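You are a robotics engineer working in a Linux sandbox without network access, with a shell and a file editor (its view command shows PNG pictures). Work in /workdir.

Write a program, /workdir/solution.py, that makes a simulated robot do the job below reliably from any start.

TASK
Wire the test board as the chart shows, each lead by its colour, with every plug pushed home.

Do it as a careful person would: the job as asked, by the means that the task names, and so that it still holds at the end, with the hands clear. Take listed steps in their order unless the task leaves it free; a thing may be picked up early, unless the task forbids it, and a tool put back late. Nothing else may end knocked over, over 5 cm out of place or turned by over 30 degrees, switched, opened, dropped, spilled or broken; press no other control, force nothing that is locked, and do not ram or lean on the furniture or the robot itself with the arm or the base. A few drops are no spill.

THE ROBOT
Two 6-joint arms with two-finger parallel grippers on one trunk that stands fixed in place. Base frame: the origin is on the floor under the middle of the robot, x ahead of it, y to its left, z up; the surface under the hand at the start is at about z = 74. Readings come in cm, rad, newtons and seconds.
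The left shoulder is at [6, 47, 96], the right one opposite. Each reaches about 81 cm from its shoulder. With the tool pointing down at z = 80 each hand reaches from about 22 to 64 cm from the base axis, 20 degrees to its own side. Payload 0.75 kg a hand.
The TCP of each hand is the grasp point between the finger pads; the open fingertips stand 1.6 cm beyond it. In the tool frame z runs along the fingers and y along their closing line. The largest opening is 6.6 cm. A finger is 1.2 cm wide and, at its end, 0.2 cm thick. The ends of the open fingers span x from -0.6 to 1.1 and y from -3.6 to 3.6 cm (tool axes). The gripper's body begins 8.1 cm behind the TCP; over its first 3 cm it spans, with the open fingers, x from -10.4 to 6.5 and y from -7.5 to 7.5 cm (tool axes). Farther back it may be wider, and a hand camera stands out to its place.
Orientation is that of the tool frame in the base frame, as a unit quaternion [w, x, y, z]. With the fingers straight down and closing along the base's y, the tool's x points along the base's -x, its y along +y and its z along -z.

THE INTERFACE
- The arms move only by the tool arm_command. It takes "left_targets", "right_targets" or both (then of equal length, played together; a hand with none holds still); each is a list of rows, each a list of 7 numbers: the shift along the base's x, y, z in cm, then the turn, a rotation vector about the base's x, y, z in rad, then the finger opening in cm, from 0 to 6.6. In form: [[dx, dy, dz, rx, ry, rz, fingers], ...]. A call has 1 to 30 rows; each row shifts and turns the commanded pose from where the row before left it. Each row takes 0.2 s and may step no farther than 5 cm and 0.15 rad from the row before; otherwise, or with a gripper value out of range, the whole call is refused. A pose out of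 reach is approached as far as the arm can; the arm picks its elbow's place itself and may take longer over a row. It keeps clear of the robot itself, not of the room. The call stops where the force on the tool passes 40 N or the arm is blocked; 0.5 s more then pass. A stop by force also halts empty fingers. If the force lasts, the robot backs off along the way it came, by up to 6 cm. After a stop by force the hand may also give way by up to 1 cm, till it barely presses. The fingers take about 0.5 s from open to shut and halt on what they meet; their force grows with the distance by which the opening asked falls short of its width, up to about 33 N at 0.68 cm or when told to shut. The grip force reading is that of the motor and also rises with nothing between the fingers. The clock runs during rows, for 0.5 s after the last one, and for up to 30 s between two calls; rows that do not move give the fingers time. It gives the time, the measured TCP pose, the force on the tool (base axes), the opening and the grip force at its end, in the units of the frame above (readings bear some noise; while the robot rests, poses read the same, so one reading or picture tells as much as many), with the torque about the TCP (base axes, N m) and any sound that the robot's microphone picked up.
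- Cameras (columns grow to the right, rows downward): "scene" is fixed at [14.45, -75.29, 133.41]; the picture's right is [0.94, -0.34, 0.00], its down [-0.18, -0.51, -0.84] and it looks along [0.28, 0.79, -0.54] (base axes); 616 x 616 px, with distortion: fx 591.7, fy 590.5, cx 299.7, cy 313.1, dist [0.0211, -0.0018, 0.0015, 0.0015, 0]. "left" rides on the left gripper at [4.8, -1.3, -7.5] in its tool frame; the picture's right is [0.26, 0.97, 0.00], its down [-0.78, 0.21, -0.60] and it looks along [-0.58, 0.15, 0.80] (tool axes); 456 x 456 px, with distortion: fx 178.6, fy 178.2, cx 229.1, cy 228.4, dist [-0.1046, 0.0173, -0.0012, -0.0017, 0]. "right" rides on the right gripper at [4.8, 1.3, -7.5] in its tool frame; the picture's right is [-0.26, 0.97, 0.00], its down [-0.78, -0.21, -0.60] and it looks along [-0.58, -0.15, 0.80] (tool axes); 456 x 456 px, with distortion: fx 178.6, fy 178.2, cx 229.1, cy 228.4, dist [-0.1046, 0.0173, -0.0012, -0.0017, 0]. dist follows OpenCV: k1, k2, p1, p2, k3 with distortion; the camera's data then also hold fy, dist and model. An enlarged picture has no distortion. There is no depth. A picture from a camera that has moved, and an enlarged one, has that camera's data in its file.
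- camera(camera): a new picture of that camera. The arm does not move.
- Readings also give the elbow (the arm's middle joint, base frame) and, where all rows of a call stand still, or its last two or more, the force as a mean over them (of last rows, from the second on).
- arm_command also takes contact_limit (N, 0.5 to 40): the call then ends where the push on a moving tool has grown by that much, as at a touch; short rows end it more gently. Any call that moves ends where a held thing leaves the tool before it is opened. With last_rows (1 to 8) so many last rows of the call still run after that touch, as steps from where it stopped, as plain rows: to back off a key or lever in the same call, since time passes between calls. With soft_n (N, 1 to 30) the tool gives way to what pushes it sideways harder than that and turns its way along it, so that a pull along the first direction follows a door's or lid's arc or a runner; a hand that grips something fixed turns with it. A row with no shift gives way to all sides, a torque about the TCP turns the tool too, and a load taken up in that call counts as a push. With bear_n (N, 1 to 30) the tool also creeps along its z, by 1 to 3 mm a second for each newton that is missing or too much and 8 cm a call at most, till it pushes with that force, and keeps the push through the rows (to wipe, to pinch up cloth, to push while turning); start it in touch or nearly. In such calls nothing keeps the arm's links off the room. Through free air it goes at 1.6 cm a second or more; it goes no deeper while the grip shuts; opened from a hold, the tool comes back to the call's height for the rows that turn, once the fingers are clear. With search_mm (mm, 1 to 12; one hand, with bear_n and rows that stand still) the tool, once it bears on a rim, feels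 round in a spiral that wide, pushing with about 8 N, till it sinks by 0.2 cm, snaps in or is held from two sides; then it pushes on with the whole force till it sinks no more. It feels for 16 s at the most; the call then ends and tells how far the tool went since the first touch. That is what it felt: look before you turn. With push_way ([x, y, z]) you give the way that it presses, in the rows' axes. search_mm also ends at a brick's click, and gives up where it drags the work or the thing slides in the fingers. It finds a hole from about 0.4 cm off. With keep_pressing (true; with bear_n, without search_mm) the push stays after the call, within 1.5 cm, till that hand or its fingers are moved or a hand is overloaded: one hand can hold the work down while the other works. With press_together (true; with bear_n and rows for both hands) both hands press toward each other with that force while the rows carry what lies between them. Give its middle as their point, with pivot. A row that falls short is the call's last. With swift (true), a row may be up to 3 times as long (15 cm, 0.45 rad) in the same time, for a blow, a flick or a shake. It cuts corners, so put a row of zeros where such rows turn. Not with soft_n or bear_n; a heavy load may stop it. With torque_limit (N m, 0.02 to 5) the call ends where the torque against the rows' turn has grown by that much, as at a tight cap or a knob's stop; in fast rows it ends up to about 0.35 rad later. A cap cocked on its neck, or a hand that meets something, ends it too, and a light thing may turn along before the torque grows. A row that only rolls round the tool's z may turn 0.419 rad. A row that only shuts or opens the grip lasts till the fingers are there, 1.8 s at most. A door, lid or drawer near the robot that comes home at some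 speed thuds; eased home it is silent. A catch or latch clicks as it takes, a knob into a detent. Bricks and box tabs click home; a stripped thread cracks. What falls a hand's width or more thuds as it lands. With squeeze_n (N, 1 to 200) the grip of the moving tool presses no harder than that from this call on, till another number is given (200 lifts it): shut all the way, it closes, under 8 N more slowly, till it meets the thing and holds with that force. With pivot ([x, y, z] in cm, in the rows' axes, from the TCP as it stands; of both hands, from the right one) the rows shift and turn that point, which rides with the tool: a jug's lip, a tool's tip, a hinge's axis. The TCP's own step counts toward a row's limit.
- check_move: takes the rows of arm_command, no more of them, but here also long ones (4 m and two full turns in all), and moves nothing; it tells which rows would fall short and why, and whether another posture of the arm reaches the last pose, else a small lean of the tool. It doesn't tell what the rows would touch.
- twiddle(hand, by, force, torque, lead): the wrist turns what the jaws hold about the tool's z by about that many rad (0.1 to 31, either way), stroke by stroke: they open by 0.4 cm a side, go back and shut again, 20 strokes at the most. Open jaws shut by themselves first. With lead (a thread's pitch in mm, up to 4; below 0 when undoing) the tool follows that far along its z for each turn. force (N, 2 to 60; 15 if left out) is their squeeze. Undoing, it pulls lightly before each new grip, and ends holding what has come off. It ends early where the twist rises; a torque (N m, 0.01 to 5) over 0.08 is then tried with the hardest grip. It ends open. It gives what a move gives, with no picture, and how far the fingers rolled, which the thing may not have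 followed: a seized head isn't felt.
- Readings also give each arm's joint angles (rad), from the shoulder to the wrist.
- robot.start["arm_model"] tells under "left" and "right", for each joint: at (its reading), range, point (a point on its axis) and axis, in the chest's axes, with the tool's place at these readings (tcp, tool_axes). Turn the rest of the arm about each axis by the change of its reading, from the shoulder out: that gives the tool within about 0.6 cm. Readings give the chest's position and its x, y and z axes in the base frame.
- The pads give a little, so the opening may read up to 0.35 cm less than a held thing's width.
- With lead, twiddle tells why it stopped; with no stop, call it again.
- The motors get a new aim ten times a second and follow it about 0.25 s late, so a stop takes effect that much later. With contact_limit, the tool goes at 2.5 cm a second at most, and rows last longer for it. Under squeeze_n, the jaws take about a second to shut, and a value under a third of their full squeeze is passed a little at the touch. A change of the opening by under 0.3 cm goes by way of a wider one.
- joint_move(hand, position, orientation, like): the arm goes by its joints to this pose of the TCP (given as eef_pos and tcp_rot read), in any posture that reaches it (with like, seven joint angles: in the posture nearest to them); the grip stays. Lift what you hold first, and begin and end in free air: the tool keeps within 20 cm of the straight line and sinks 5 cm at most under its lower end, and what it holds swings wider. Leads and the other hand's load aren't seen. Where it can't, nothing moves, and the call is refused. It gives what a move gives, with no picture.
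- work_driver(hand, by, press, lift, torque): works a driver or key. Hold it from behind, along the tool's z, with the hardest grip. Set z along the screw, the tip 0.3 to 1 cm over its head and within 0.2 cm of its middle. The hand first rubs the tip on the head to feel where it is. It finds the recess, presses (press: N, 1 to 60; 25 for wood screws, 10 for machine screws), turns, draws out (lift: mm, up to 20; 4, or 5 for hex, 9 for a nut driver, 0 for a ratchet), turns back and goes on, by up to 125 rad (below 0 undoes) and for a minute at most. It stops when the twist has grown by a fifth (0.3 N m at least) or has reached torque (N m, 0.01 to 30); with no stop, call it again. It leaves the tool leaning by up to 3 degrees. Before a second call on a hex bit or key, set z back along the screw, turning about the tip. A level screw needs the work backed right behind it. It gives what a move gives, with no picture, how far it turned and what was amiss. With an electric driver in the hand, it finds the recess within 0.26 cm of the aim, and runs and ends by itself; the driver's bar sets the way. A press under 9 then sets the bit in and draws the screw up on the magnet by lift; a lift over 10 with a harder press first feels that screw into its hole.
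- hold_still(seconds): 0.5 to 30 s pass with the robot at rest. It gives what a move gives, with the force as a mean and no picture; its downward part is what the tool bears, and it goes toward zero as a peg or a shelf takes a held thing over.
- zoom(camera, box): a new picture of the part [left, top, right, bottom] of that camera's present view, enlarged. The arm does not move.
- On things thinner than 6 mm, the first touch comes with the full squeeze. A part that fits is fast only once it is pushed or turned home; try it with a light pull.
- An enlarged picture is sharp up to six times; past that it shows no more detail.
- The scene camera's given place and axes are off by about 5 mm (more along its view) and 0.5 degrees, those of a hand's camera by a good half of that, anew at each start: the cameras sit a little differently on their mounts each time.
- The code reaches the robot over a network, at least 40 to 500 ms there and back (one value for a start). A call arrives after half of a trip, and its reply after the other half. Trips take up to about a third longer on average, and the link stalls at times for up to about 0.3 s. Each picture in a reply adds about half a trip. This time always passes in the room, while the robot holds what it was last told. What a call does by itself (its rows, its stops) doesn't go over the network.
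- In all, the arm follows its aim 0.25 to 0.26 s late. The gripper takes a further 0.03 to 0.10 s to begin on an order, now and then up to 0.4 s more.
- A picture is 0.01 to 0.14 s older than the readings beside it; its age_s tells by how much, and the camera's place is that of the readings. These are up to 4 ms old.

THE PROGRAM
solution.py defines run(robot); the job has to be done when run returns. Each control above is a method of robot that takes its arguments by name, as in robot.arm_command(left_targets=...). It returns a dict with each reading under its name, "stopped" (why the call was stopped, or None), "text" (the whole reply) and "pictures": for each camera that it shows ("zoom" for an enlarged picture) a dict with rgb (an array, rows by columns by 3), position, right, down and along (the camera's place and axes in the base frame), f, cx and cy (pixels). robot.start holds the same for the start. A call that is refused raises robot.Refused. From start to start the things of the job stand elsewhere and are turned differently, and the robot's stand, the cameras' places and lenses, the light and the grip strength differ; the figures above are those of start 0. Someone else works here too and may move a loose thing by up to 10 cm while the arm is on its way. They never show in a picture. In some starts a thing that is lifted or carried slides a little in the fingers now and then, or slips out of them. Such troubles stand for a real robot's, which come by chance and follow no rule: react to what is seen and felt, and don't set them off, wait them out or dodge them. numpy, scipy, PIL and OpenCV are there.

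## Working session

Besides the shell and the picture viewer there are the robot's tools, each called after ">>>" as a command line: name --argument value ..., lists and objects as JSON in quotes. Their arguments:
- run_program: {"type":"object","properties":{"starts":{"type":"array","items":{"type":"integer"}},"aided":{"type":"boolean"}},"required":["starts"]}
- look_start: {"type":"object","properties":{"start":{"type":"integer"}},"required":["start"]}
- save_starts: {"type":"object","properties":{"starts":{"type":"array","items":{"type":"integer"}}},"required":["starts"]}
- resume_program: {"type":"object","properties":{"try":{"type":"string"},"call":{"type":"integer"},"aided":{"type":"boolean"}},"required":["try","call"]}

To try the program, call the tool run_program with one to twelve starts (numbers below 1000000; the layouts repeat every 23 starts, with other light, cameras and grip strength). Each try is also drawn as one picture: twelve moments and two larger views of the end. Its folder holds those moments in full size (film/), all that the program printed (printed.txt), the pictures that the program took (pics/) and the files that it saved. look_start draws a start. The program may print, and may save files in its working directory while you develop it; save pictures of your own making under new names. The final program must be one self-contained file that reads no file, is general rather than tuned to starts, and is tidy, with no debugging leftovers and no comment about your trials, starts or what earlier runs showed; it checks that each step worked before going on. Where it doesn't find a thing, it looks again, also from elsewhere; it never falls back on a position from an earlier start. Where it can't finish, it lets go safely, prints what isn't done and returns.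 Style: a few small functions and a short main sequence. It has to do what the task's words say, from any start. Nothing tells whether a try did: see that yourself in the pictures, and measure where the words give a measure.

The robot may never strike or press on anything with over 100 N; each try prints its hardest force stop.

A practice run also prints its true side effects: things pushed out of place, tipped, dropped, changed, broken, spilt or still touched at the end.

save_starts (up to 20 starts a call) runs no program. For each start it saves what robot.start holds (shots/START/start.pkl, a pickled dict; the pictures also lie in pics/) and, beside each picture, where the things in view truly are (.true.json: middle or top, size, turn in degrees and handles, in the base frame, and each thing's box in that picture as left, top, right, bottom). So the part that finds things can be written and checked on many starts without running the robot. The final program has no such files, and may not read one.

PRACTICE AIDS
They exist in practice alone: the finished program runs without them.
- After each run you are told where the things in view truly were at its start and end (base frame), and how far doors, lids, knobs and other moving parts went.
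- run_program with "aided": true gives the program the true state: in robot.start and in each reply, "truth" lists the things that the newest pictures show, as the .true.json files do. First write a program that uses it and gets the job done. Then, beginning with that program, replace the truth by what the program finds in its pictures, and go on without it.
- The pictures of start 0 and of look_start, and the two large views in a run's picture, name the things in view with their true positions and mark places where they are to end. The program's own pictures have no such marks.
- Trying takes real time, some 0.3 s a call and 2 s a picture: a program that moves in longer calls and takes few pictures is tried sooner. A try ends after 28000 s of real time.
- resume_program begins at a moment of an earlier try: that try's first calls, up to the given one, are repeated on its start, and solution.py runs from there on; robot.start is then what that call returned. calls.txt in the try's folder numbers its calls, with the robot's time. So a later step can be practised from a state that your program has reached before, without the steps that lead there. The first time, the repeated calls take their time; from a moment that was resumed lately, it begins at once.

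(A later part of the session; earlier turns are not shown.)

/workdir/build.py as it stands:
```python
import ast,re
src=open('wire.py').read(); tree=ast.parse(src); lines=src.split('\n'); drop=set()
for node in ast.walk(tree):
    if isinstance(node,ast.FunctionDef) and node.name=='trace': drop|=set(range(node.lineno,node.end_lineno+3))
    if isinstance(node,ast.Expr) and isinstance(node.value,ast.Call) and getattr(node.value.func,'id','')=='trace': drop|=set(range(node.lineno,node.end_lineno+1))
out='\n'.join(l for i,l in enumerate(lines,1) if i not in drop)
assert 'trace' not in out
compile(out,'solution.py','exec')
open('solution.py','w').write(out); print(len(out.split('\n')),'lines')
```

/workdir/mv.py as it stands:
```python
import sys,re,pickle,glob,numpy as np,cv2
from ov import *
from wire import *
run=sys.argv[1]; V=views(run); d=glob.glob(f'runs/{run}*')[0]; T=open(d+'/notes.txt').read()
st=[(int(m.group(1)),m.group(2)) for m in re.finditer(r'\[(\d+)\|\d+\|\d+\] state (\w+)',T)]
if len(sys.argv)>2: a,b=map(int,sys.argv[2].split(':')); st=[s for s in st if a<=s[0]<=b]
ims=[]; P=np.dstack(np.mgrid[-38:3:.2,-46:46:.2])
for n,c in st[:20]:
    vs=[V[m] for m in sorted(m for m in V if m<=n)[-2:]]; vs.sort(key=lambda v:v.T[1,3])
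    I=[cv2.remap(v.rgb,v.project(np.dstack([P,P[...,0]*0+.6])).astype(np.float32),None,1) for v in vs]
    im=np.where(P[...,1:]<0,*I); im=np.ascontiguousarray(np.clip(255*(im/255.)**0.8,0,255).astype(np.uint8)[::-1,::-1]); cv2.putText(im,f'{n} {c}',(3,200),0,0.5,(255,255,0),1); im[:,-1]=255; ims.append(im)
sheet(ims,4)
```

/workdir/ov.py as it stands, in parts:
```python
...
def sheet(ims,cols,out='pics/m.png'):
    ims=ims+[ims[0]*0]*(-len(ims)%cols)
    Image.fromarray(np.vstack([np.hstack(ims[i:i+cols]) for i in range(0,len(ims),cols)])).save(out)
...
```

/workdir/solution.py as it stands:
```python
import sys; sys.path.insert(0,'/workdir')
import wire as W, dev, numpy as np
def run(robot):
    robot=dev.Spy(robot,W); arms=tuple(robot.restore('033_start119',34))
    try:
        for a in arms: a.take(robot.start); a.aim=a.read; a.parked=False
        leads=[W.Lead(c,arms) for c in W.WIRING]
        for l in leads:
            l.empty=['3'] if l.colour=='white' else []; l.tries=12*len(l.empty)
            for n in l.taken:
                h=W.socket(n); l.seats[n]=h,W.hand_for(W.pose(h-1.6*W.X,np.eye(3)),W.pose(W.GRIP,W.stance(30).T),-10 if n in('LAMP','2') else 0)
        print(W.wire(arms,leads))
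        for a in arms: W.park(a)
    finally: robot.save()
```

>>> resume_program --try "032_start119" --call 501 --aided true

```text
start 119: the program ran to its end; ended at 1169 s after 213 calls; force stops 0; side effects: none; picture: runs/036_start119/film.png
truly, at the start (base frame, cm): green lead middle [35.0, 3.8, 74.4]; green plug middle [48.8, 5.3, 74.7], turned -104.0 degrees; green plug middle [45.4, -3.4, 74.7], turned -100.0 degrees; purple lead middle [32.1, 25.6, 74.3]; purple plug middle [45.1, 23.5, 74.7], turned -118.0 degrees; purple plug middle [41.0, 15.9, 74.7], turned -118.0 degrees; white lead middle [31.8, -26.3, 74.3]; white plug middle [43.5, -20.2, 74.7], turned -81.0 degrees; white plug middle [44.8, -28.7, 74.7], turned -81.0 degrees; orange lead middle [29.5, 5.3, 74.3]; orange plug middle [42.1, 9.6, 74.7], turned -91.0 degrees; orange plug middle [41.7, 2.2, 74.7], turned -84.0 degrees
truly, at the end (base frame, cm): green lead middle [39.8, 10.1, 76.2]; green plug middle [51.9, 15.5, 78.5], turned -90.0 degrees; green plug middle [51.9, 4.5, 78.5], turned -90.0 degrees; purple lead middle [41.4, 13.4, 76.9]; purple plug middle [51.9, 27.0, 78.5], turned -90.0 degrees; purple plug middle [51.8, -0.4, 78.6], turned -94.0 degrees; white lead middle [42.6, -20.5, 77.2]; white plug middle [51.8, -5.5, 78.5], turned -160.0 degrees; white plug middle [51.9, -33.0, 78.5], turned -90.0 degrees; orange lead middle [39.7, -15.9, 76.2]; orange plug middle [51.8, -10.5, 78.5], turned -91.0 degrees; orange plug middle [51.9, -21.5, 78.5], turned -90.0 degrees
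True
```

```bash
cd /workdir && head -20 runs/036_start119/notes.txt | cut -c1-130; python rp.py 036 2>&1 | cut -c1-260 | tail -22; python mv.py 036_start119 | tail -2
```

```text
[37|822|6] seated x 0.86 [-0.1   0.4  -0.17 -0.41]
[38|824|8] creep right [ 0.04 -0.17  0.05  0.22 -0.3  -0.04] [27, 23, 113, -49, 30, 63]
[39|826|10] creep right [-0.15  0.24 -0.21 -0.14  0.17 -0.07] [27, 26, 111, -50, 30, 65]
[40|827|11] creep right [ 0.05 -0.07  0.11 -0.06 -0.11  0.23] [26, 28, 111, -52, 29, 65]
[41|828|12] creep right [ 0.01 -0.04  0.03  0.14  0.11 -0.1 ] [25, 29, 110, -52, 28, 66]
[43|834|23]   call 43 right {} F [7.4, 4.3, 1.2] gap 1.32 None ['heard: pop']
[43|834|23] creep right [ 0.18 -0.36 -1.03 -0.89  1.25 -0.01] [30, 25, 122, -64, 27, 83]
[45|838|31] creep right [-0.47 -0.32 -0.41 -0.2   0.6   0.06] [35, 22, 133, -79, 27, 104]
[46|839|34] creep right [-0.05 -0.09 -0.   -0.35  0.3   0.16] [35, 23, 132, -81, 27, 106]
[47|840|36] creep right [ 0.13 -0.05  0.02 -0.01 -0.21 -0.31] [35, 25, 132, -84, 27, 110]
[49|845|44] creep right [-0.    0.01 -0.81 -0.33  0.44  0.02] [38, 20, 134, -75, 28, 103]
[56|853|54] survey  orange [] T [(-2.1, -7.5, 4.4, -1, 89), (-2.0, -18.5, 4.4, 0, 90)]
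[56|853|55] survey  green [] T [(-2.0, 18.5, 4.4, 0, 89), (-2.0, 7.5, 4.4, 0, 89)]
[56|853|55] survey  purple [] T [(-2.0, 30.0, 4.4, 0, 90), (-2.1, 2.6, 4.5, -4, 89)]
[56|853|56] survey  white [[-13.7, -30.0, 10, 1.55], [-10.2, -31.3, -115, 1.47]] T [(-11.2, -31.9, 0.6, 244, 90), (-13.2, -29.8, 0
[56|853|56] state white 0 False []
[56|853|56] handy white [(np.float64(0.0), True, True, False), (np.float64(0.5625), True, False, True)]
[56|853|56] handy white [(np.float64(0.0), True, True, False), (np.float64(0.5625), True, False, True)]
[58|857|61] layout right white [-27.75 -22.12   1.05] 0 0 -29.0 -19.0
[61|865|68] creep right [-0.13 -0.05 -0.11 -0.06  0.26 -0.1 ] [47, 15, 132, 1, 35, -15]
Traceback (most recent call last):
  File "/workdir/rp.py", line 27, in <module>
    if k=='seated': out.append(('\n  ' if not out[-1].strip().startswith('S') else '')+'S'+z(r0.split()[1])+'/'+r0.split('[')[1].split()[0])
                                              ~~~^^^^
IndexError: list index out of range
```

```bash
cd /workdir && grep -E "survey  white|drawout|layout|TROUBLE|chosen|pushed|widths|seated" runs/036_start119/notes.txt | cut -c1-170
```

```text
[37|822|6] seated x 0.86 [-0.1   0.4  -0.17 -0.41]
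[56|853|56] survey  white [[-13.7, -30.0, 10, 1.55], [-10.2, -31.3, -115, 1.47]] T [(-11.2, -31.9, 0.6, 244, 90), (-13.2, -29.8, 0.6, 9, 90)]
[58|857|61] layout right white [-27.75 -22.12   1.05] 0 0 -29.0 -19.0
[79|896|117] survey  white [[-13.5, -32.8, -35, 1.64], [-10.7, -26.4, -125, 1.54]] T [(-11.9, -27.1, 0.6, 241, 90), (-13.6, -33.0, 0.6, -32, 90)]
[81|900|120] layout right white [-27.25 -18.5    1.18] 0 0 -29.0 -19.0
[101|938|182] survey  white [[-12.4, -32.2, -30, 1.66], [-11.2, -26.8, -130, 1.56]] T [(-12.4, -27.3, 0.6, 238, 90), (-12.5, -32.2, 0.6, -27, 90)]
[103|942|186] layout right white [-27.12 -18.38   1.05] 0 0 -29.0 -19.0
[125|982|255] survey  white [[-10.0, -28.4, -5, 1.63], [-11.6, -25.6, -135, 1.58]] T [(-12.9, -26.0, 0.6, 235, 90), (-10.0, -28.4, 0.6, -2, 90)]
[125|982|255] widths [8.2, 8.6, 8.9, 9.2, 9.2, 9.1, 9.1, 9.1, 8.9, 8.6]
[125|982|255] chosen [ -9.97 -28.45] LAMP
[156|1020|319] pushed snap [1.03 0.07 0.12] T [(-10.8, -25.5, 0.6, -59, 90), (-2.0, -30.0, 4.4, 0, 89)]
[164|1033|334] survey  white [[-9.9, -24.8, -110, 1.54]] T [(-10.8, -25.5, 0.6, -61, 90), (-2.0, -30.0, 4.4, 0, 89)]
[166|1037|338] drawout right white [-13.62 -22.     0.  ] 0 -14 7.0
[189|1074|398] survey  white [[-18.7, -11.0, -25, 1.66]] T [(-18.6, -11.3, 0.8, 28, 86), (-2.0, -30.0, 4.4, 0, 89)]
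[189|1074|399] chosen [-18.67 -11.  ] 3
[217|1116|473] pushed snap [0.74 0.05 0.01] T [(-2.1, -2.5, 4.4, -71, 91), (-2.0, -30.0, 4.4, 0, 89)]
[222|1125|484] seated x 0.63 [ 0.04 -0.   -0.04  0.03]
[225|1130|489] seated x 0.77 [ 0.2   0.02 -0.06  0.15]
[229|1138|496] seated x 0.76 [ 0.17  0.38 -0.   -0.15]
[232|1142|501] seated x 0.79 [ 0.14  0.07 -0.02  0.05]
[235|1146|505] seated x 0.86 [ 0.13  0.39  0.03 -0.2 ]
[238|1152|510] seated x 0.68 [ 0.27  0.28 -0.07 -0.01]
[242|1159|518] seated x 0.87 [ 0.17  0.36 -0.12 -0.16]
[245|1164|524] seated x 0.75 [ 0.22  0.5  -0.05 -0.24]
```

View /workdir/runs/036_start119/film.png

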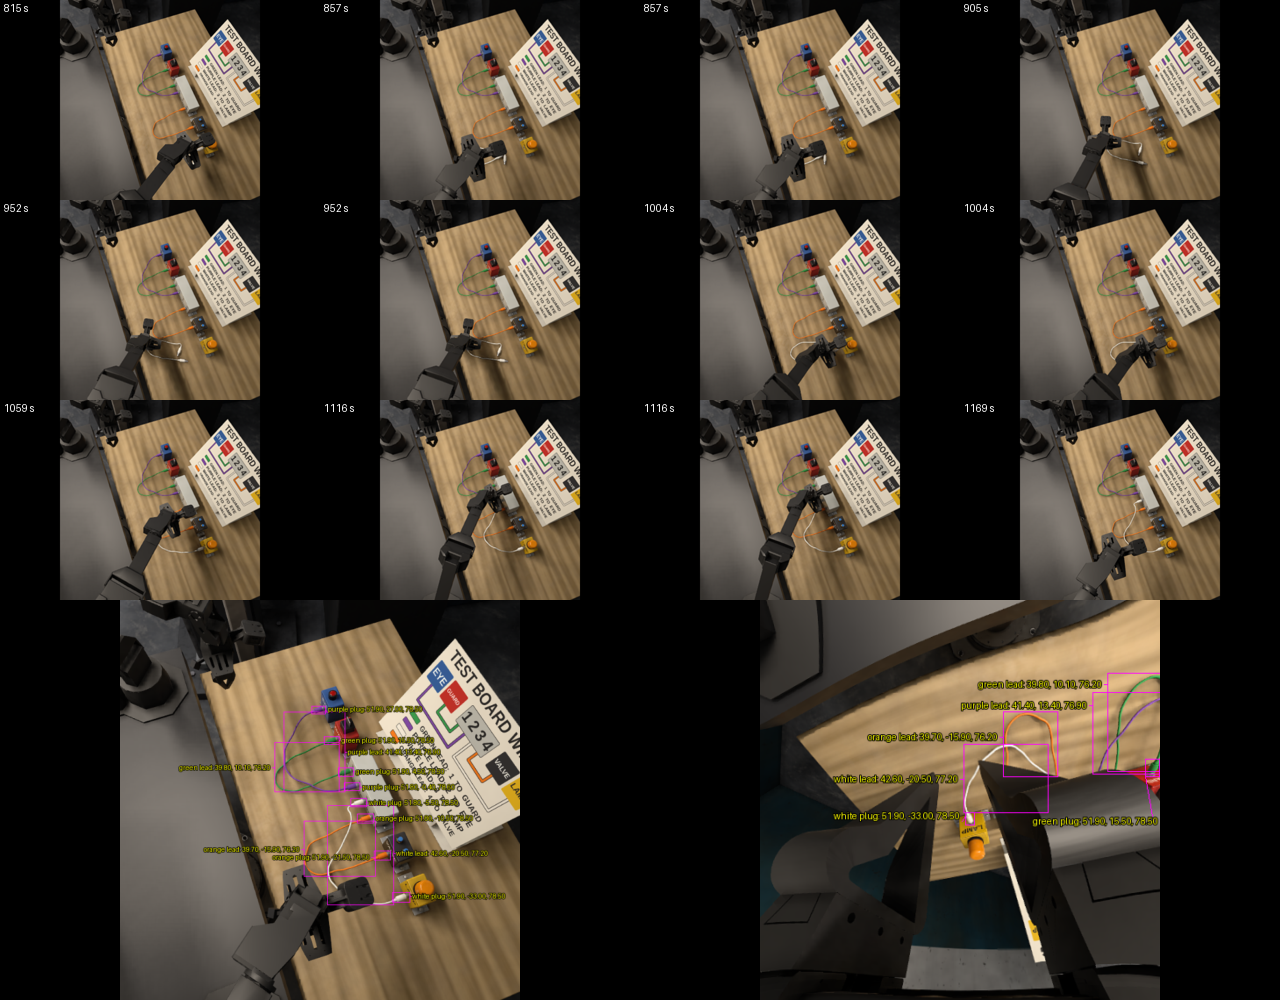

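```bash
cd /workdir && cp wire.py wire_v10.py && python build.py && cp solution.py solution_v10.py && awk 'length>140{print FILENAME": "FNR": "length}' solution.py; python - <<'E'
import ast,re
s=open('/workdir/solution.py').read(); t=ast.parse(s)
for n in ast.walk(t):
    if isinstance(n,(ast.FunctionDef,ast.ClassDef)) and len(re.findall(r'\b'+n.name+r'\b',s))<2: print('unused',n.name)
E
```

```text
1128 lines
solution.py: 302: 145
solution.py: 986: 144
solution.py: 996: 142
unused run
```

>>> run_program --starts '[232,233,234,236,237,240,241,243,246,249,250,251]' --aided false

```text
start 232: the program ran to its end; ended at 888 s after 544 calls; force stops 0; side effects: none; picture: runs/037_start232/film.png
truly, at the start (base frame, cm): green lead middle [32.8, -10.6, 74.3]; green plug middle [43.7, -3.0, 74.7], turned -77.0 degrees; green plug middle [45.7, -11.4, 74.7], turned -77.0 degrees; purple lead middle [32.5, 22.6, 74.3]; purple plug middle [43.4, 29.9, 74.7], turned -75.0 degrees; purple plug middle [45.7, 21.6, 74.7], turned -75.0 degrees; white lead middle [28.8, -23.6, 74.3]; white plug middle [37.2, -13.3, 74.8], turned -57.0 degrees; white plug middle [41.7, -20.6, 74.7], turned -58.0 degrees; orange lead middle [31.6, 6.5, 74.3]; orange plug middle [43.1, 13.0, 74.7], turned -79.0 degrees; orange plug middle [44.6, 4.6, 74.7], turned -79.0 degrees; wiring chart middle [72.3, 3.0, 90.3], turned -97.0 degrees
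truly, at the end (base frame, cm): green lead middle [39.8, 9.5, 76.3]; green plug middle [51.9, 15.5, 78.6], turned -90.0 degrees; green plug middle [51.8, 4.5, 78.6], turned -90.0 degrees; purple lead middle [41.4, 13.4, 77.0]; purple plug middle [51.9, 27.0, 78.5], turned -90.0 degrees; purple plug middle [51.8, -0.3, 78.5], turned -94.0 degrees; white lead middle [41.5, -19.2, 76.8]; white plug middle [51.8, -5.5, 78.4], turned -91.0 degrees; white plug middle [51.9, -33.0, 78.5], turned -90.0 degrees; orange lead middle [39.7, -16.1, 76.1]; orange plug middle [51.8, -10.5, 78.5], turned -90.0 degrees; orange plug middle [51.9, -21.5, 78.5], turned -90.0 degrees
All plugs are home.

start 233: the program ran to its end; ended at 862 s after 489 calls; force stops 0; side effects: none; picture: runs/037_start233/film.png
truly, at the start (base frame, cm): green lead middle [29.5, -14.2, 74.3]; green plug middle [37.5, -3.6, 74.7], turned -56.0 degrees; green plug middle [42.3, -10.8, 74.7], turned -56.0 degrees; purple lead middle [30.6, 26.0, 74.3]; purple plug middle [43.2, 22.0, 74.7], turned -89.0 degrees; white lead middle [33.3, -30.6, 74.3]; white plug middle [45.5, -25.5, 74.7], turned -86.0 degrees; white plug middle [46.1, -34.1, 74.7], turned -86.0 degrees; orange lead middle [31.3, 4.9, 74.3]; orange plug middle [42.8, 11.5, 74.7], turned -79.0 degrees; orange plug middle [44.3, 3.0, 74.7], turned -79.0 degrees; wiring chart middle [71.3, -9.2, 90.3], turned -88.0 degrees
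truly, at the end (base frame, cm): green lead middle [39.7, 10.4, 76.3]; green plug middle [51.9, 15.5, 78.6], turned -90.0 degrees; green plug middle [51.9, 4.6, 78.5], turned -93.0 degrees; purple lead middle [41.4, 13.5, 77.0]; purple plug middle [51.9, 27.0, 78.5], turned -90.0 degrees; purple plug middle [51.8, -0.4, 78.5], turned -94.0 degrees; white lead middle [41.4, -19.4, 76.9]; white plug middle [51.9, -5.6, 78.4], turned -89.0 degrees; white plug middle [51.8, -33.0, 78.6], turned -89.0 degrees; orange lead middle [39.7, -16.2, 76.2]; orange plug middle [51.9, -10.6, 78.5], turned -89.0 degrees; orange plug middle [51.9, -21.5, 78.5], turned -89.0 degrees
All plugs are home.

start 234: the program ran to its end; ended at 846 s after 518 calls; force stops 0; side effects: none; picture: runs/037_start234/film.png
truly, at the start (base frame, cm): green lead middle [35.0, 3.8, 74.4]; green plug middle [48.8, 5.3, 74.7], turned -104.0 degrees; green plug middle [45.4, -3.4, 74.7], turned -100.0 degrees; purple lead middle [32.1, 25.6, 74.3]; purple plug middle [45.1, 23.5, 74.7], turned -118.0 degrees; purple plug middle [41.0, 15.9, 74.7], turned -118.0 degrees; white lead middle [31.8, -26.3, 74.3]; white plug middle [43.5, -20.2, 74.7], turned -81.0 degrees; white plug middle [44.8, -28.7, 74.7], turned -81.0 degrees; orange lead middle [29.5, 5.3, 74.3]; orange plug middle [42.1, 9.6, 74.7], turned -91.0 degrees; orange plug middle [41.7, 2.2, 74.7], turned -84.0 degrees; wiring chart middle [77.1, -5.0, 90.3], turned -87.0 degrees
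truly, at the end (base frame, cm): green lead middle [39.7, 10.2, 76.3]; green plug middle [51.9, 15.5, 78.5], turned -90.0 degrees; green plug middle [51.9, 4.6, 78.6], turned -92.0 degrees; purple lead middle [41.4, 13.5, 77.0]; purple plug middle [51.9, 27.0, 78.5], turned -90.0 degrees; purple plug middle [51.8, -0.3, 78.5], turned -94.0 degrees; white lead middle [41.5, -19.3, 76.9]; white plug middle [51.9, -5.5, 78.5], turned -89.0 degrees; white plug middle [51.9, -33.0, 78.5], turned -90.0 degrees; orange lead middle [39.7, -16.1, 76.2]; orange plug middle [51.9, -10.5, 78.5], turned -91.0 degrees; orange plug middle [51.9, -21.5, 78.5], turned -90.0 degrees
All plugs are home.

start 236: the program ran to its end; ended at 937 s after 573 calls; force stops 0; side effects: none; picture: runs/037_start236/film.png
truly, at the start (base frame, cm): green lead middle [31.7, -8.4, 74.3]; green plug middle [44.3, -4.3, 74.7], turned -91.0 degrees; green plug middle [44.1, -12.9, 74.7], turned -91.0 degrees; purple lead middle [34.3, 30.1, 74.3]; purple plug middle [47.5, 29.6, 74.7], turned -111.0 degrees; purple plug middle [44.4, 21.6, 74.7], turned -111.0 degrees; white lead middle [27.2, -22.4, 74.3]; white plug middle [40.4, -22.0, 74.7], turned -107.0 degrees; white plug middle [37.9, -30.2, 74.7], turned -107.0 degrees; orange lead middle [36.4, 9.3, 74.3]; orange plug middle [48.7, 14.2, 74.7], turned -87.0 degrees; orange plug middle [49.1, 5.7, 74.7], turned -87.0 degrees
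truly, at the end (base frame, cm): green lead middle [39.8, 10.8, 76.2]; green plug middle [51.9, 15.5, 78.5], turned -91.0 degrees; green plug middle [51.9, 4.6, 78.5], turned -93.0 degrees; purple lead middle [41.4, 13.5, 76.9]; purple plug middle [51.9, 27.0, 78.5], turned -90.0 degrees; purple plug middle [51.8, -0.3, 78.5], turned -94.0 degrees; white lead middle [41.5, -19.1, 76.9]; white plug middle [51.9, -5.5, 78.5], turned -89.0 degrees; white plug middle [51.9, -33.0, 78.5], turned -90.0 degrees; orange lead middle [39.8, -15.4, 76.3]; orange plug middle [51.9, -10.5, 78.5], turned -90.0 degrees; orange plug middle [51.9, -21.5, 78.5], turned -90.0 degrees
All plugs are home.

start 237: the program ran to its end; ended at 801 s after 481 calls; force stops 0; side effects: none; picture: runs/037_start237/film.png
truly, at the start (base frame, cm): green lead middle [35.2, -4.7, 74.3]; green plug middle [48.4, -4.2, 74.7], turned -107.0 degrees; green plug middle [46.0, -12.5, 74.7], turned -107.0 degrees; purple lead middle [30.3, 28.4, 74.3]; purple plug middle [43.5, 28.1, 74.7], turned -110.0 degrees; purple plug middle [40.5, 20.0, 74.7], turned -110.0 degrees; white lead middle [33.2, -32.8, 74.3]; white plug middle [42.4, -23.3, 74.7], turned -63.0 degrees; white plug middle [46.3, -31.0, 74.7], turned -63.0 degrees; orange lead middle [34.6, 15.9, 74.3]; orange plug middle [47.7, 13.9, 74.7], turned -117.0 degrees; orange plug middle [43.8, 6.3, 74.7], turned -117.0 degrees; wiring chart middle [72.6, -13.0, 90.3], turned -88.0 degrees
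truly, at the end (base frame, cm): green lead middle [39.7, 10.3, 76.3]; green plug middle [51.9, 15.6, 78.5], turned -91.0 degrees; green plug middle [51.9, 4.6, 78.5], turned -92.0 degrees; purple lead middle [41.3, 13.5, 77.0]; purple plug middle [51.9, 27.0, 78.6], turned -90.0 degrees; purple plug middle [51.8, -0.3, 78.5], turned -94.0 degrees; white lead middle [41.3, -19.4, 77.4]; white plug middle [51.8, -5.6, 78.5], turned -88.0 degrees; white plug middle [51.9, -33.0, 78.5], turned -90.0 degrees; orange lead middle [39.8, -16.4, 76.8]; orange plug middle [51.9, -21.5, 78.5], turned 90.0 degrees; orange plug middle [51.9, -10.5, 78.5], turned 90.0 degrees
All plugs are home.

start 240: the program ran to its end; ended at 696 s after 418 calls; force stops 0; side effects: none; picture: runs/037_start240/film.png
truly, at the start (base frame, cm): green lead middle [32.7, -12.5, 74.3]; green plug middle [45.1, -7.8, 74.7], turned -88.0 degrees; green plug middle [45.3, -16.4, 74.7], turned -88.0 degrees; purple lead middle [32.4, 24.0, 74.3]; purple plug middle [44.6, 29.2, 74.7], turned -86.0 degrees; purple plug middle [45.2, 20.7, 74.7], turned -86.0 degrees; white lead middle [29.8, -26.5, 74.3]; white plug middle [42.7, -23.7, 74.7], turned -97.0 degrees; white plug middle [41.7, -32.2, 74.7], turned -97.0 degrees; orange lead middle [29.7, 2.5, 74.3]; orange plug middle [42.2, 6.9, 74.7], turned -89.0 degrees; orange plug middle [42.3, -1.7, 74.7], turned -90.0 degrees; wiring chart middle [74.7, -3.3, 90.3], turned -86.0 degrees
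truly, at the end (base frame, cm): green lead middle [39.7, 10.1, 76.2]; green plug middle [51.8, 15.5, 78.5], turned -90.0 degrees; green plug middle [51.9, 4.5, 78.5], turned -90.0 degrees; purple lead middle [41.3, 13.4, 77.0]; purple plug middle [51.8, -0.4, 78.6], turned -94.0 degrees; white lead middle [41.5, -19.3, 76.9]; white plug middle [51.9, -5.5, 78.5], turned -90.0 degrees; white plug middle [51.9, -33.0, 78.5], turned -90.0 degrees; orange lead middle [39.7, -16.4, 76.2]; orange plug middle [51.8, -10.5, 78.5], turned -90.0 degrees; orange plug middle [51.9, -21.5, 78.5], turned -90.0 degrees
the left arm stopped: out of reach
All plugs are home.

start 241: the program ran to its end; ended at 1224 s after 582 calls; force stops 0; side effects: none; picture: runs/037_start241/film.png
truly, at the start (base frame, cm): green lead middle [28.0, -13.9, 74.3]; green plug middle [36.6, -3.9, 74.7], turned -59.0 degrees; green plug middle [41.0, -11.3, 74.7], turned -59.0 degrees; purple lead middle [29.0, 16.9, 74.3]; purple plug middle [42.0, 14.9, 74.7], turned -118.0 degrees; purple plug middle [38.0, 7.3, 74.7], turned -118.0 degrees; white lead middle [27.9, -36.0, 74.3]; white plug middle [36.8, -26.2, 74.7], turned -61.0 degrees; white plug middle [40.9, -33.8, 74.7], turned -61.0 degrees; orange lead middle [34.8, 3.9, 74.3]; orange plug middle [47.9, 5.3, 74.7], turned -104.0 degrees; orange plug middle [45.9, -3.1, 74.7], turned -104.0 degrees
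truly, at the end (base frame, cm): green lead middle [39.8, 9.7, 76.6]; green plug middle [51.9, 4.5, 78.5], turned 90.0 degrees; green plug middle [51.9, 15.5, 78.5], turned 90.0 degrees; purple lead middle [41.3, 13.5, 77.2]; purple plug middle [51.9, 27.0, 78.5], turned -90.0 degrees; purple plug middle [51.8, -0.3, 78.5], turned -94.0 degrees; white lead middle [41.4, -19.3, 77.0]; white plug middle [51.9, -5.6, 78.5], turned -89.0 degrees; white plug middle [51.9, -33.0, 78.6], turned -90.0 degrees; orange lead middle [39.8, -16.5, 76.3]; orange plug middle [51.9, -10.5, 78.5], turned -90.0 degrees; orange plug middle [51.9, -21.5, 78.6], turned -90.0 degrees
the green cable is not seen where it lay
the white plug is not seen where it lay
All plugs are home.

start 243: the program ran to its end; ended at 877 s after 477 calls; force stops 0; side effects: none; picture: runs/037_start243/film.png
truly, at the start (base frame, cm): green lead middle [31.0, -10.0, 74.4]; green plug middle [44.2, -11.3, 74.7], turned -111.0 degrees; green plug middle [40.7, -19.0, 74.7], turned -116.0 degrees; purple lead middle [35.5, 23.7, 74.3]; purple plug middle [48.6, 22.4, 74.7], turned -115.0 degrees; purple plug middle [45.0, 14.6, 74.7], turned -115.0 degrees; white lead middle [35.8, -31.9, 74.3]; white plug middle [48.9, -30.0, 74.7], turned -101.0 degrees; white plug middle [47.3, -38.4, 74.7], turned -101.0 degrees; orange lead middle [35.8, -2.9, 74.4]; orange plug middle [47.9, 2.5, 74.7], turned -81.0 degrees; orange plug middle [48.5, -5.3, 74.7], turned -84.0 degrees; wiring chart middle [74.1, 8.6, 90.3], turned -88.0 degrees
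truly, at the end (base frame, cm): green lead middle [39.8, 9.9, 76.1]; green plug middle [51.9, 15.5, 78.5], turned -90.0 degrees; green plug middle [51.9, 4.5, 78.5], turned -91.0 degrees; purple lead middle [41.4, 13.5, 76.9]; purple plug middle [51.9, 27.0, 78.5], turned -90.0 degrees; purple plug middle [51.8, -0.3, 78.5], turned -94.0 degrees; white lead middle [41.4, -19.4, 77.0]; white plug middle [51.9, -5.6, 78.5], turned -89.0 degrees; white plug middle [51.9, -33.0, 78.5], turned -90.0 degrees; orange lead middle [39.7, -16.0, 76.3]; orange plug middle [51.9, -10.5, 78.5], turned -90.0 degrees; orange plug middle [51.9, -21.5, 78.6], turned -90.0 degrees
All plugs are home.

start 246: the program ran to its end; ended at 920 s after 572 calls; force stops 0; side effects: none; picture: runs/037_start246/film.png
truly, at the start (base frame, cm): green lead middle [33.5, -11.3, 74.4]; green plug middle [45.5, -5.1, 74.7], turned -80.0 degrees; green plug middle [46.0, -12.8, 74.7], turned -75.0 degrees; purple lead middle [27.8, 10.9, 74.5]; purple plug middle [35.7, 21.4, 74.7], turned -55.0 degrees; purple plug middle [40.5, 14.4, 74.8], turned -57.0 degrees; white lead middle [33.3, -18.4, 74.4]; white plug middle [46.7, -18.1, 74.7], turned -104.0 degrees; white plug middle [43.7, -26.1, 74.7], turned -110.0 degrees; orange lead middle [35.4, 14.1, 74.3]; orange plug middle [48.6, 14.4, 74.7], turned -108.0 degrees; orange plug middle [46.0, 6.2, 74.7], turned -108.0 degrees; wiring chart middle [74.1, -6.4, 90.3], turned -91.0 degrees
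truly, at the end (base frame, cm): green lead middle [39.7, 10.3, 76.3]; green plug middle [51.8, 15.5, 78.5], turned -91.0 degrees; green plug middle [51.9, 4.6, 78.5], turned -93.0 degrees; purple lead middle [41.3, 13.5, 76.9]; purple plug middle [51.9, 27.0, 78.5], turned -90.0 degrees; purple plug middle [51.8, -0.3, 78.5], turned -94.0 degrees; white lead middle [41.4, -19.3, 77.0]; white plug middle [51.9, -5.5, 78.5], turned -90.0 degrees; white plug middle [51.9, -33.0, 78.5], turned -90.0 degrees; orange lead middle [39.7, -16.0, 76.3]; orange plug middle [51.9, -10.5, 78.6], turned -91.0 degrees; orange plug middle [51.9, -21.5, 78.6], turned -90.0 degrees
the fingers did not close on the white cable alone
All plugs are home.

start 249: the program ran to its end; ended at 1052 s after 648 calls; force stops 0; side effects: none; picture: runs/037_start249/film.png
truly, at the start (base frame, cm): green lead middle [31.5, -10.3, 74.3]; green plug middle [43.0, -3.8, 74.7], turned -80.0 degrees; green plug middle [44.6, -12.3, 74.7], turned -80.0 degrees; purple lead middle [29.4, 24.5, 74.4]; purple plug middle [42.2, 28.2, 74.7], turned -92.0 degrees; purple plug middle [41.5, 19.5, 74.8], turned -94.0 degrees; white lead middle [33.9, -34.7, 74.3]; white plug middle [44.7, -27.1, 74.7], turned -74.0 degrees; white plug middle [47.1, -35.4, 74.7], turned -74.0 degrees; orange lead middle [33.5, 16.0, 74.3]; orange plug middle [46.2, 12.3, 74.7], turned -126.0 degrees; orange plug middle [41.2, 5.2, 74.7], turned -125.0 degrees
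truly, at the end (base frame, cm): green lead middle [39.7, 10.1, 76.3]; green plug middle [51.8, 15.5, 78.5], turned -90.0 degrees; green plug middle [51.9, 4.5, 78.5], turned -89.0 degrees; purple lead middle [41.4, 13.3, 77.0]; purple plug middle [51.9, 27.0, 78.5], turned -90.0 degrees; purple plug middle [51.8, -0.3, 78.5], turned -94.0 degrees; white lead middle [41.4, -19.3, 76.9]; white plug middle [51.9, -5.5, 78.5], turned -89.0 degrees; white plug middle [51.9, -33.0, 78.5], turned -90.0 degrees; orange lead middle [39.7, -16.1, 76.2]; orange plug middle [51.9, -10.5, 78.5], turned -90.0 degrees; orange plug middle [51.8, -21.5, 78.5], turned -90.0 degrees
the left arm stopped: stopped in row 6 (left hand): the held thing left the tool; the commanded pose is now the measured one
the left arm stopped: stopped in row 7 (left hand): the held thing left the tool; the commanded pose is now the measured one
All plugs are home.

start 250: the program ran to its end; ended at 1366 s after 818 calls; force stops 0; side effects: none; picture: runs/037_start250/film.png
truly, at the start (base frame, cm): green lead middle [33.2, -6.9, 74.3]; green plug middle [46.4, -7.6, 74.7], turned -112.0 degrees; green plug middle [43.1, -15.5, 74.7], turned -112.0 degrees; purple lead middle [31.2, 14.2, 74.4]; purple plug middle [42.3, 21.8, 74.7], turned -73.0 degrees; purple plug middle [43.7, 14.9, 74.7], turned -67.0 degrees; white lead middle [30.5, -19.9, 74.3]; white plug middle [43.4, -22.6, 74.7], turned -121.0 degrees; white plug middle [39.0, -30.0, 74.7], turned -121.0 degrees; orange lead middle [33.4, 4.9, 74.5]; orange plug middle [45.6, 9.0, 74.7], turned -93.0 degrees; orange plug middle [46.2, 0.5, 74.7], turned -88.0 degrees
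truly, at the end (base frame, cm): green lead middle [39.7, 10.3, 76.4]; green plug middle [51.9, 15.5, 78.5], turned -91.0 degrees; green plug middle [51.8, 4.6, 78.6], turned -91.0 degrees; purple lead middle [41.3, 13.3, 77.0]; purple plug middle [51.8, 27.0, 78.5], turned -90.0 degrees; purple plug middle [51.8, -0.4, 78.5], turned -94.0 degrees; white lead middle [42.1, -18.3, 77.3]; white plug middle [51.9, -33.0, 78.5], turned -91.0 degrees; white plug middle [51.9, -5.5, 78.5], turned 90.0 degrees; orange lead middle [38.4, -14.5, 75.3]; orange plug middle [51.9, -10.5, 78.5], turned 89.0 degrees; orange plug middle [46.3, -11.8, 74.7], turned 75.0 degrees
no loose orange plug is in sight
no loose orange plug is in sight
the fingers did not close on the white cable alone
the white cable is not seen where it lay
the fingers did not close on the white cable alone
the fingers did not close on the white cable alone
the fingers did not close on the white cable alone
the fingers did not close on the white cable alone
All plugs are home.

start 251: the program ran to its end; ended at 793 s after 496 calls; force stops 0; side effects: none; picture: runs/037_start251/film.png
truly, at the start (base frame, cm): green lead middle [34.0, -7.5, 74.3]; green plug middle [46.8, -10.9, 74.7], turned -124.0 degrees; green plug middle [42.0, -18.0, 74.7], turned -124.0 degrees; purple lead middle [35.5, 13.6, 74.4]; purple plug middle [48.8, 13.5, 74.7], turned -105.0 degrees; purple plug middle [45.9, 5.4, 74.7], turned -112.0 degrees; white lead middle [29.9, -27.2, 74.3]; white plug middle [42.3, -22.7, 74.7], turned -89.0 degrees; white plug middle [42.5, -31.3, 74.7], turned -89.0 degrees; orange lead middle [32.6, 4.1, 74.3]; orange plug middle [44.6, 10.1, 74.7], turned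 -85.0 degrees; orange plug middle [45.4, 0.5, 74.7], turned -87.0 degrees; wiring chart middle [71.3, -6.7, 90.3], turned -93.0 degrees
truly, at the end (base frame, cm): green lead middle [39.7, 10.5, 76.1]; green plug middle [51.8, 15.6, 78.5], turned -92.0 degrees; green plug middle [51.9, 4.6, 78.5], turned -92.0 degrees; purple lead middle [41.4, 13.5, 76.8]; purple plug middle [51.9, 27.0, 78.5], turned -90.0 degrees; purple plug middle [51.8, -0.4, 78.5], turned -94.0 degrees; white lead middle [41.4, -19.2, 76.9]; white plug middle [51.8, -5.5, 78.5], turned -89.0 degrees; white plug middle [51.9, -33.0, 78.5], turned -90.0 degrees; orange lead middle [39.8, -16.2, 76.2]; orange plug middle [51.9, -10.5, 78.5], turned -90.0 degrees; orange plug middle [51.9, -21.5, 78.5], turned -89.0 degrees
All plugs are home.
```

View /workdir/runs/037_start250/film.png

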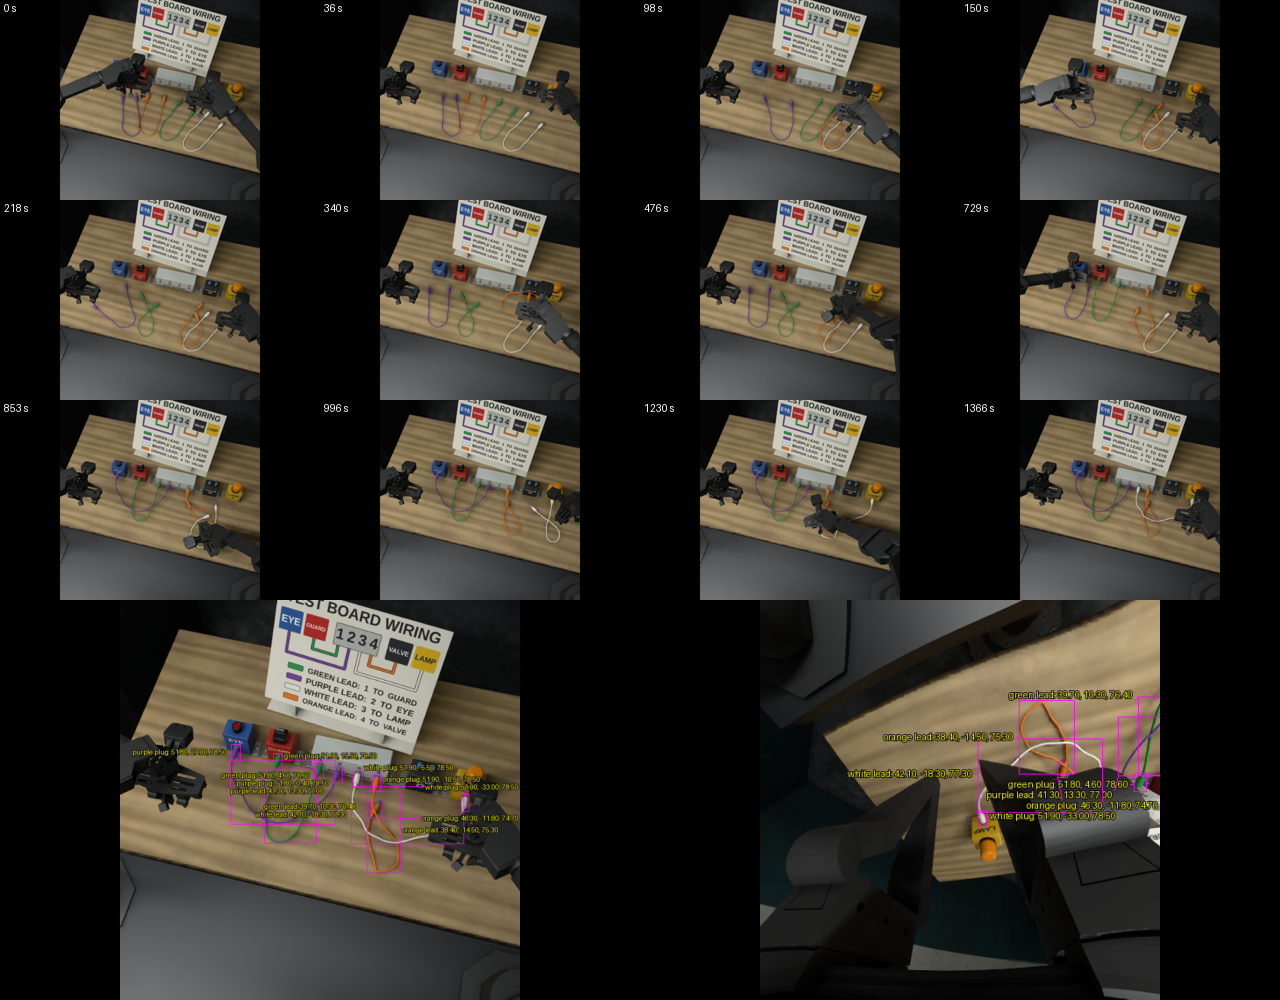

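```bash
cd /workdir && cat > pz.py <<'E'
import glob,sys,json,numpy as np,cv2
from PIL import Image
from ov import sheet
def zooms(run):
    d=glob.glob(f'runs/{run}*')[0]
    Z=[int(l.split()[0]) for l in open(d+'/calls.txt') if l.split()[-1]=='zoom']
    F=sorted(glob.glob(d+'/pics/*zoom.png'),key=lambda f:int(f.split('/')[-1].split('_')[0]))
    return dict(zip(Z,F[-len(Z):]))
def tile(n,f,s=300):
    im=np.ascontiguousarray(cv2.resize(np.array(Image.open(f).convert('RGB'))[::-1,::-1],(s,s))); cv2.putText(im,str(n),(5,20),0,.7,(0,255,255),2); return im
if __name__=='__main__':
    M=zooms(sys.argv[1]); sheet([tile(n,M[n]) for n in sorted(M)[-int(sys.argv[2]):]],5,sys.argv[3] if len(sys.argv)>3 else 'pics/m.png')
E
python pz.py 037_start250 15; python pz.py 037_start240 8 pics/m2.png
```

```text
(no output)
```

View /workdir/pics/m.png

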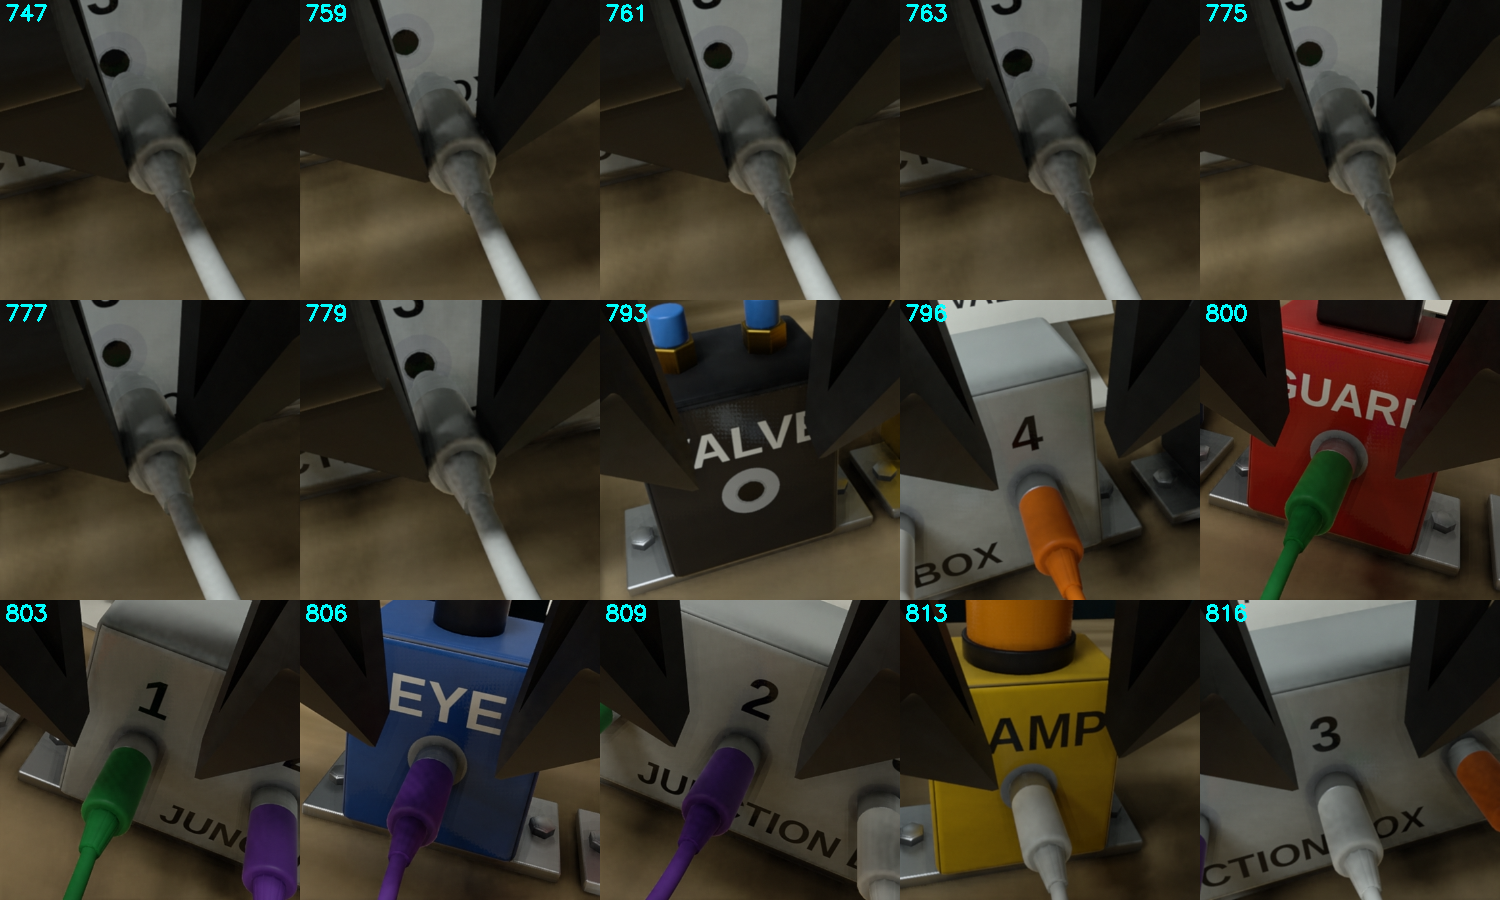

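View /workdir/pics/m2.png

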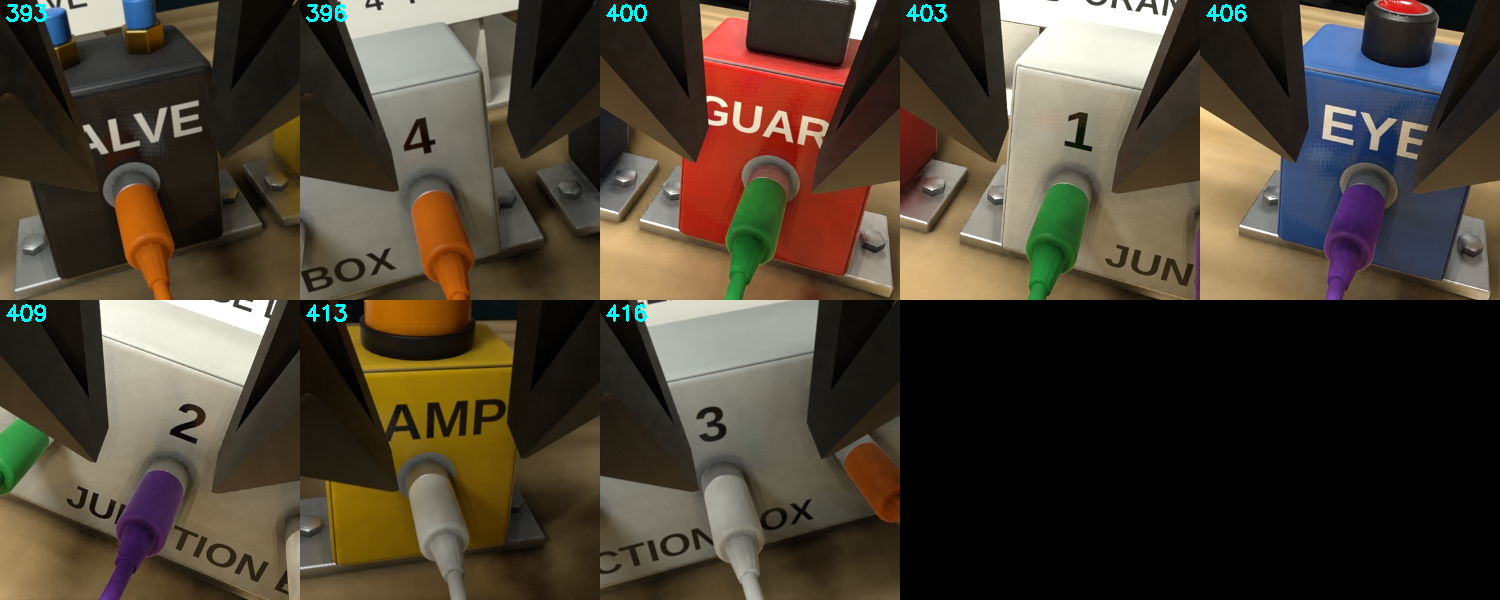

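```bash
cd /workdir && wc -l wire.py solution.py && cmp solution.py solution_v10.py && ls runs | tail -15
```

```text
  1158 wire.py
  1127 solution.py
  2285 total
034_start119
035_start119
036_start119
037_start232
037_start233
037_start234
037_start236
037_start237
037_start240
037_start241
037_start243
037_start246
037_start249
037_start250
037_start251
```

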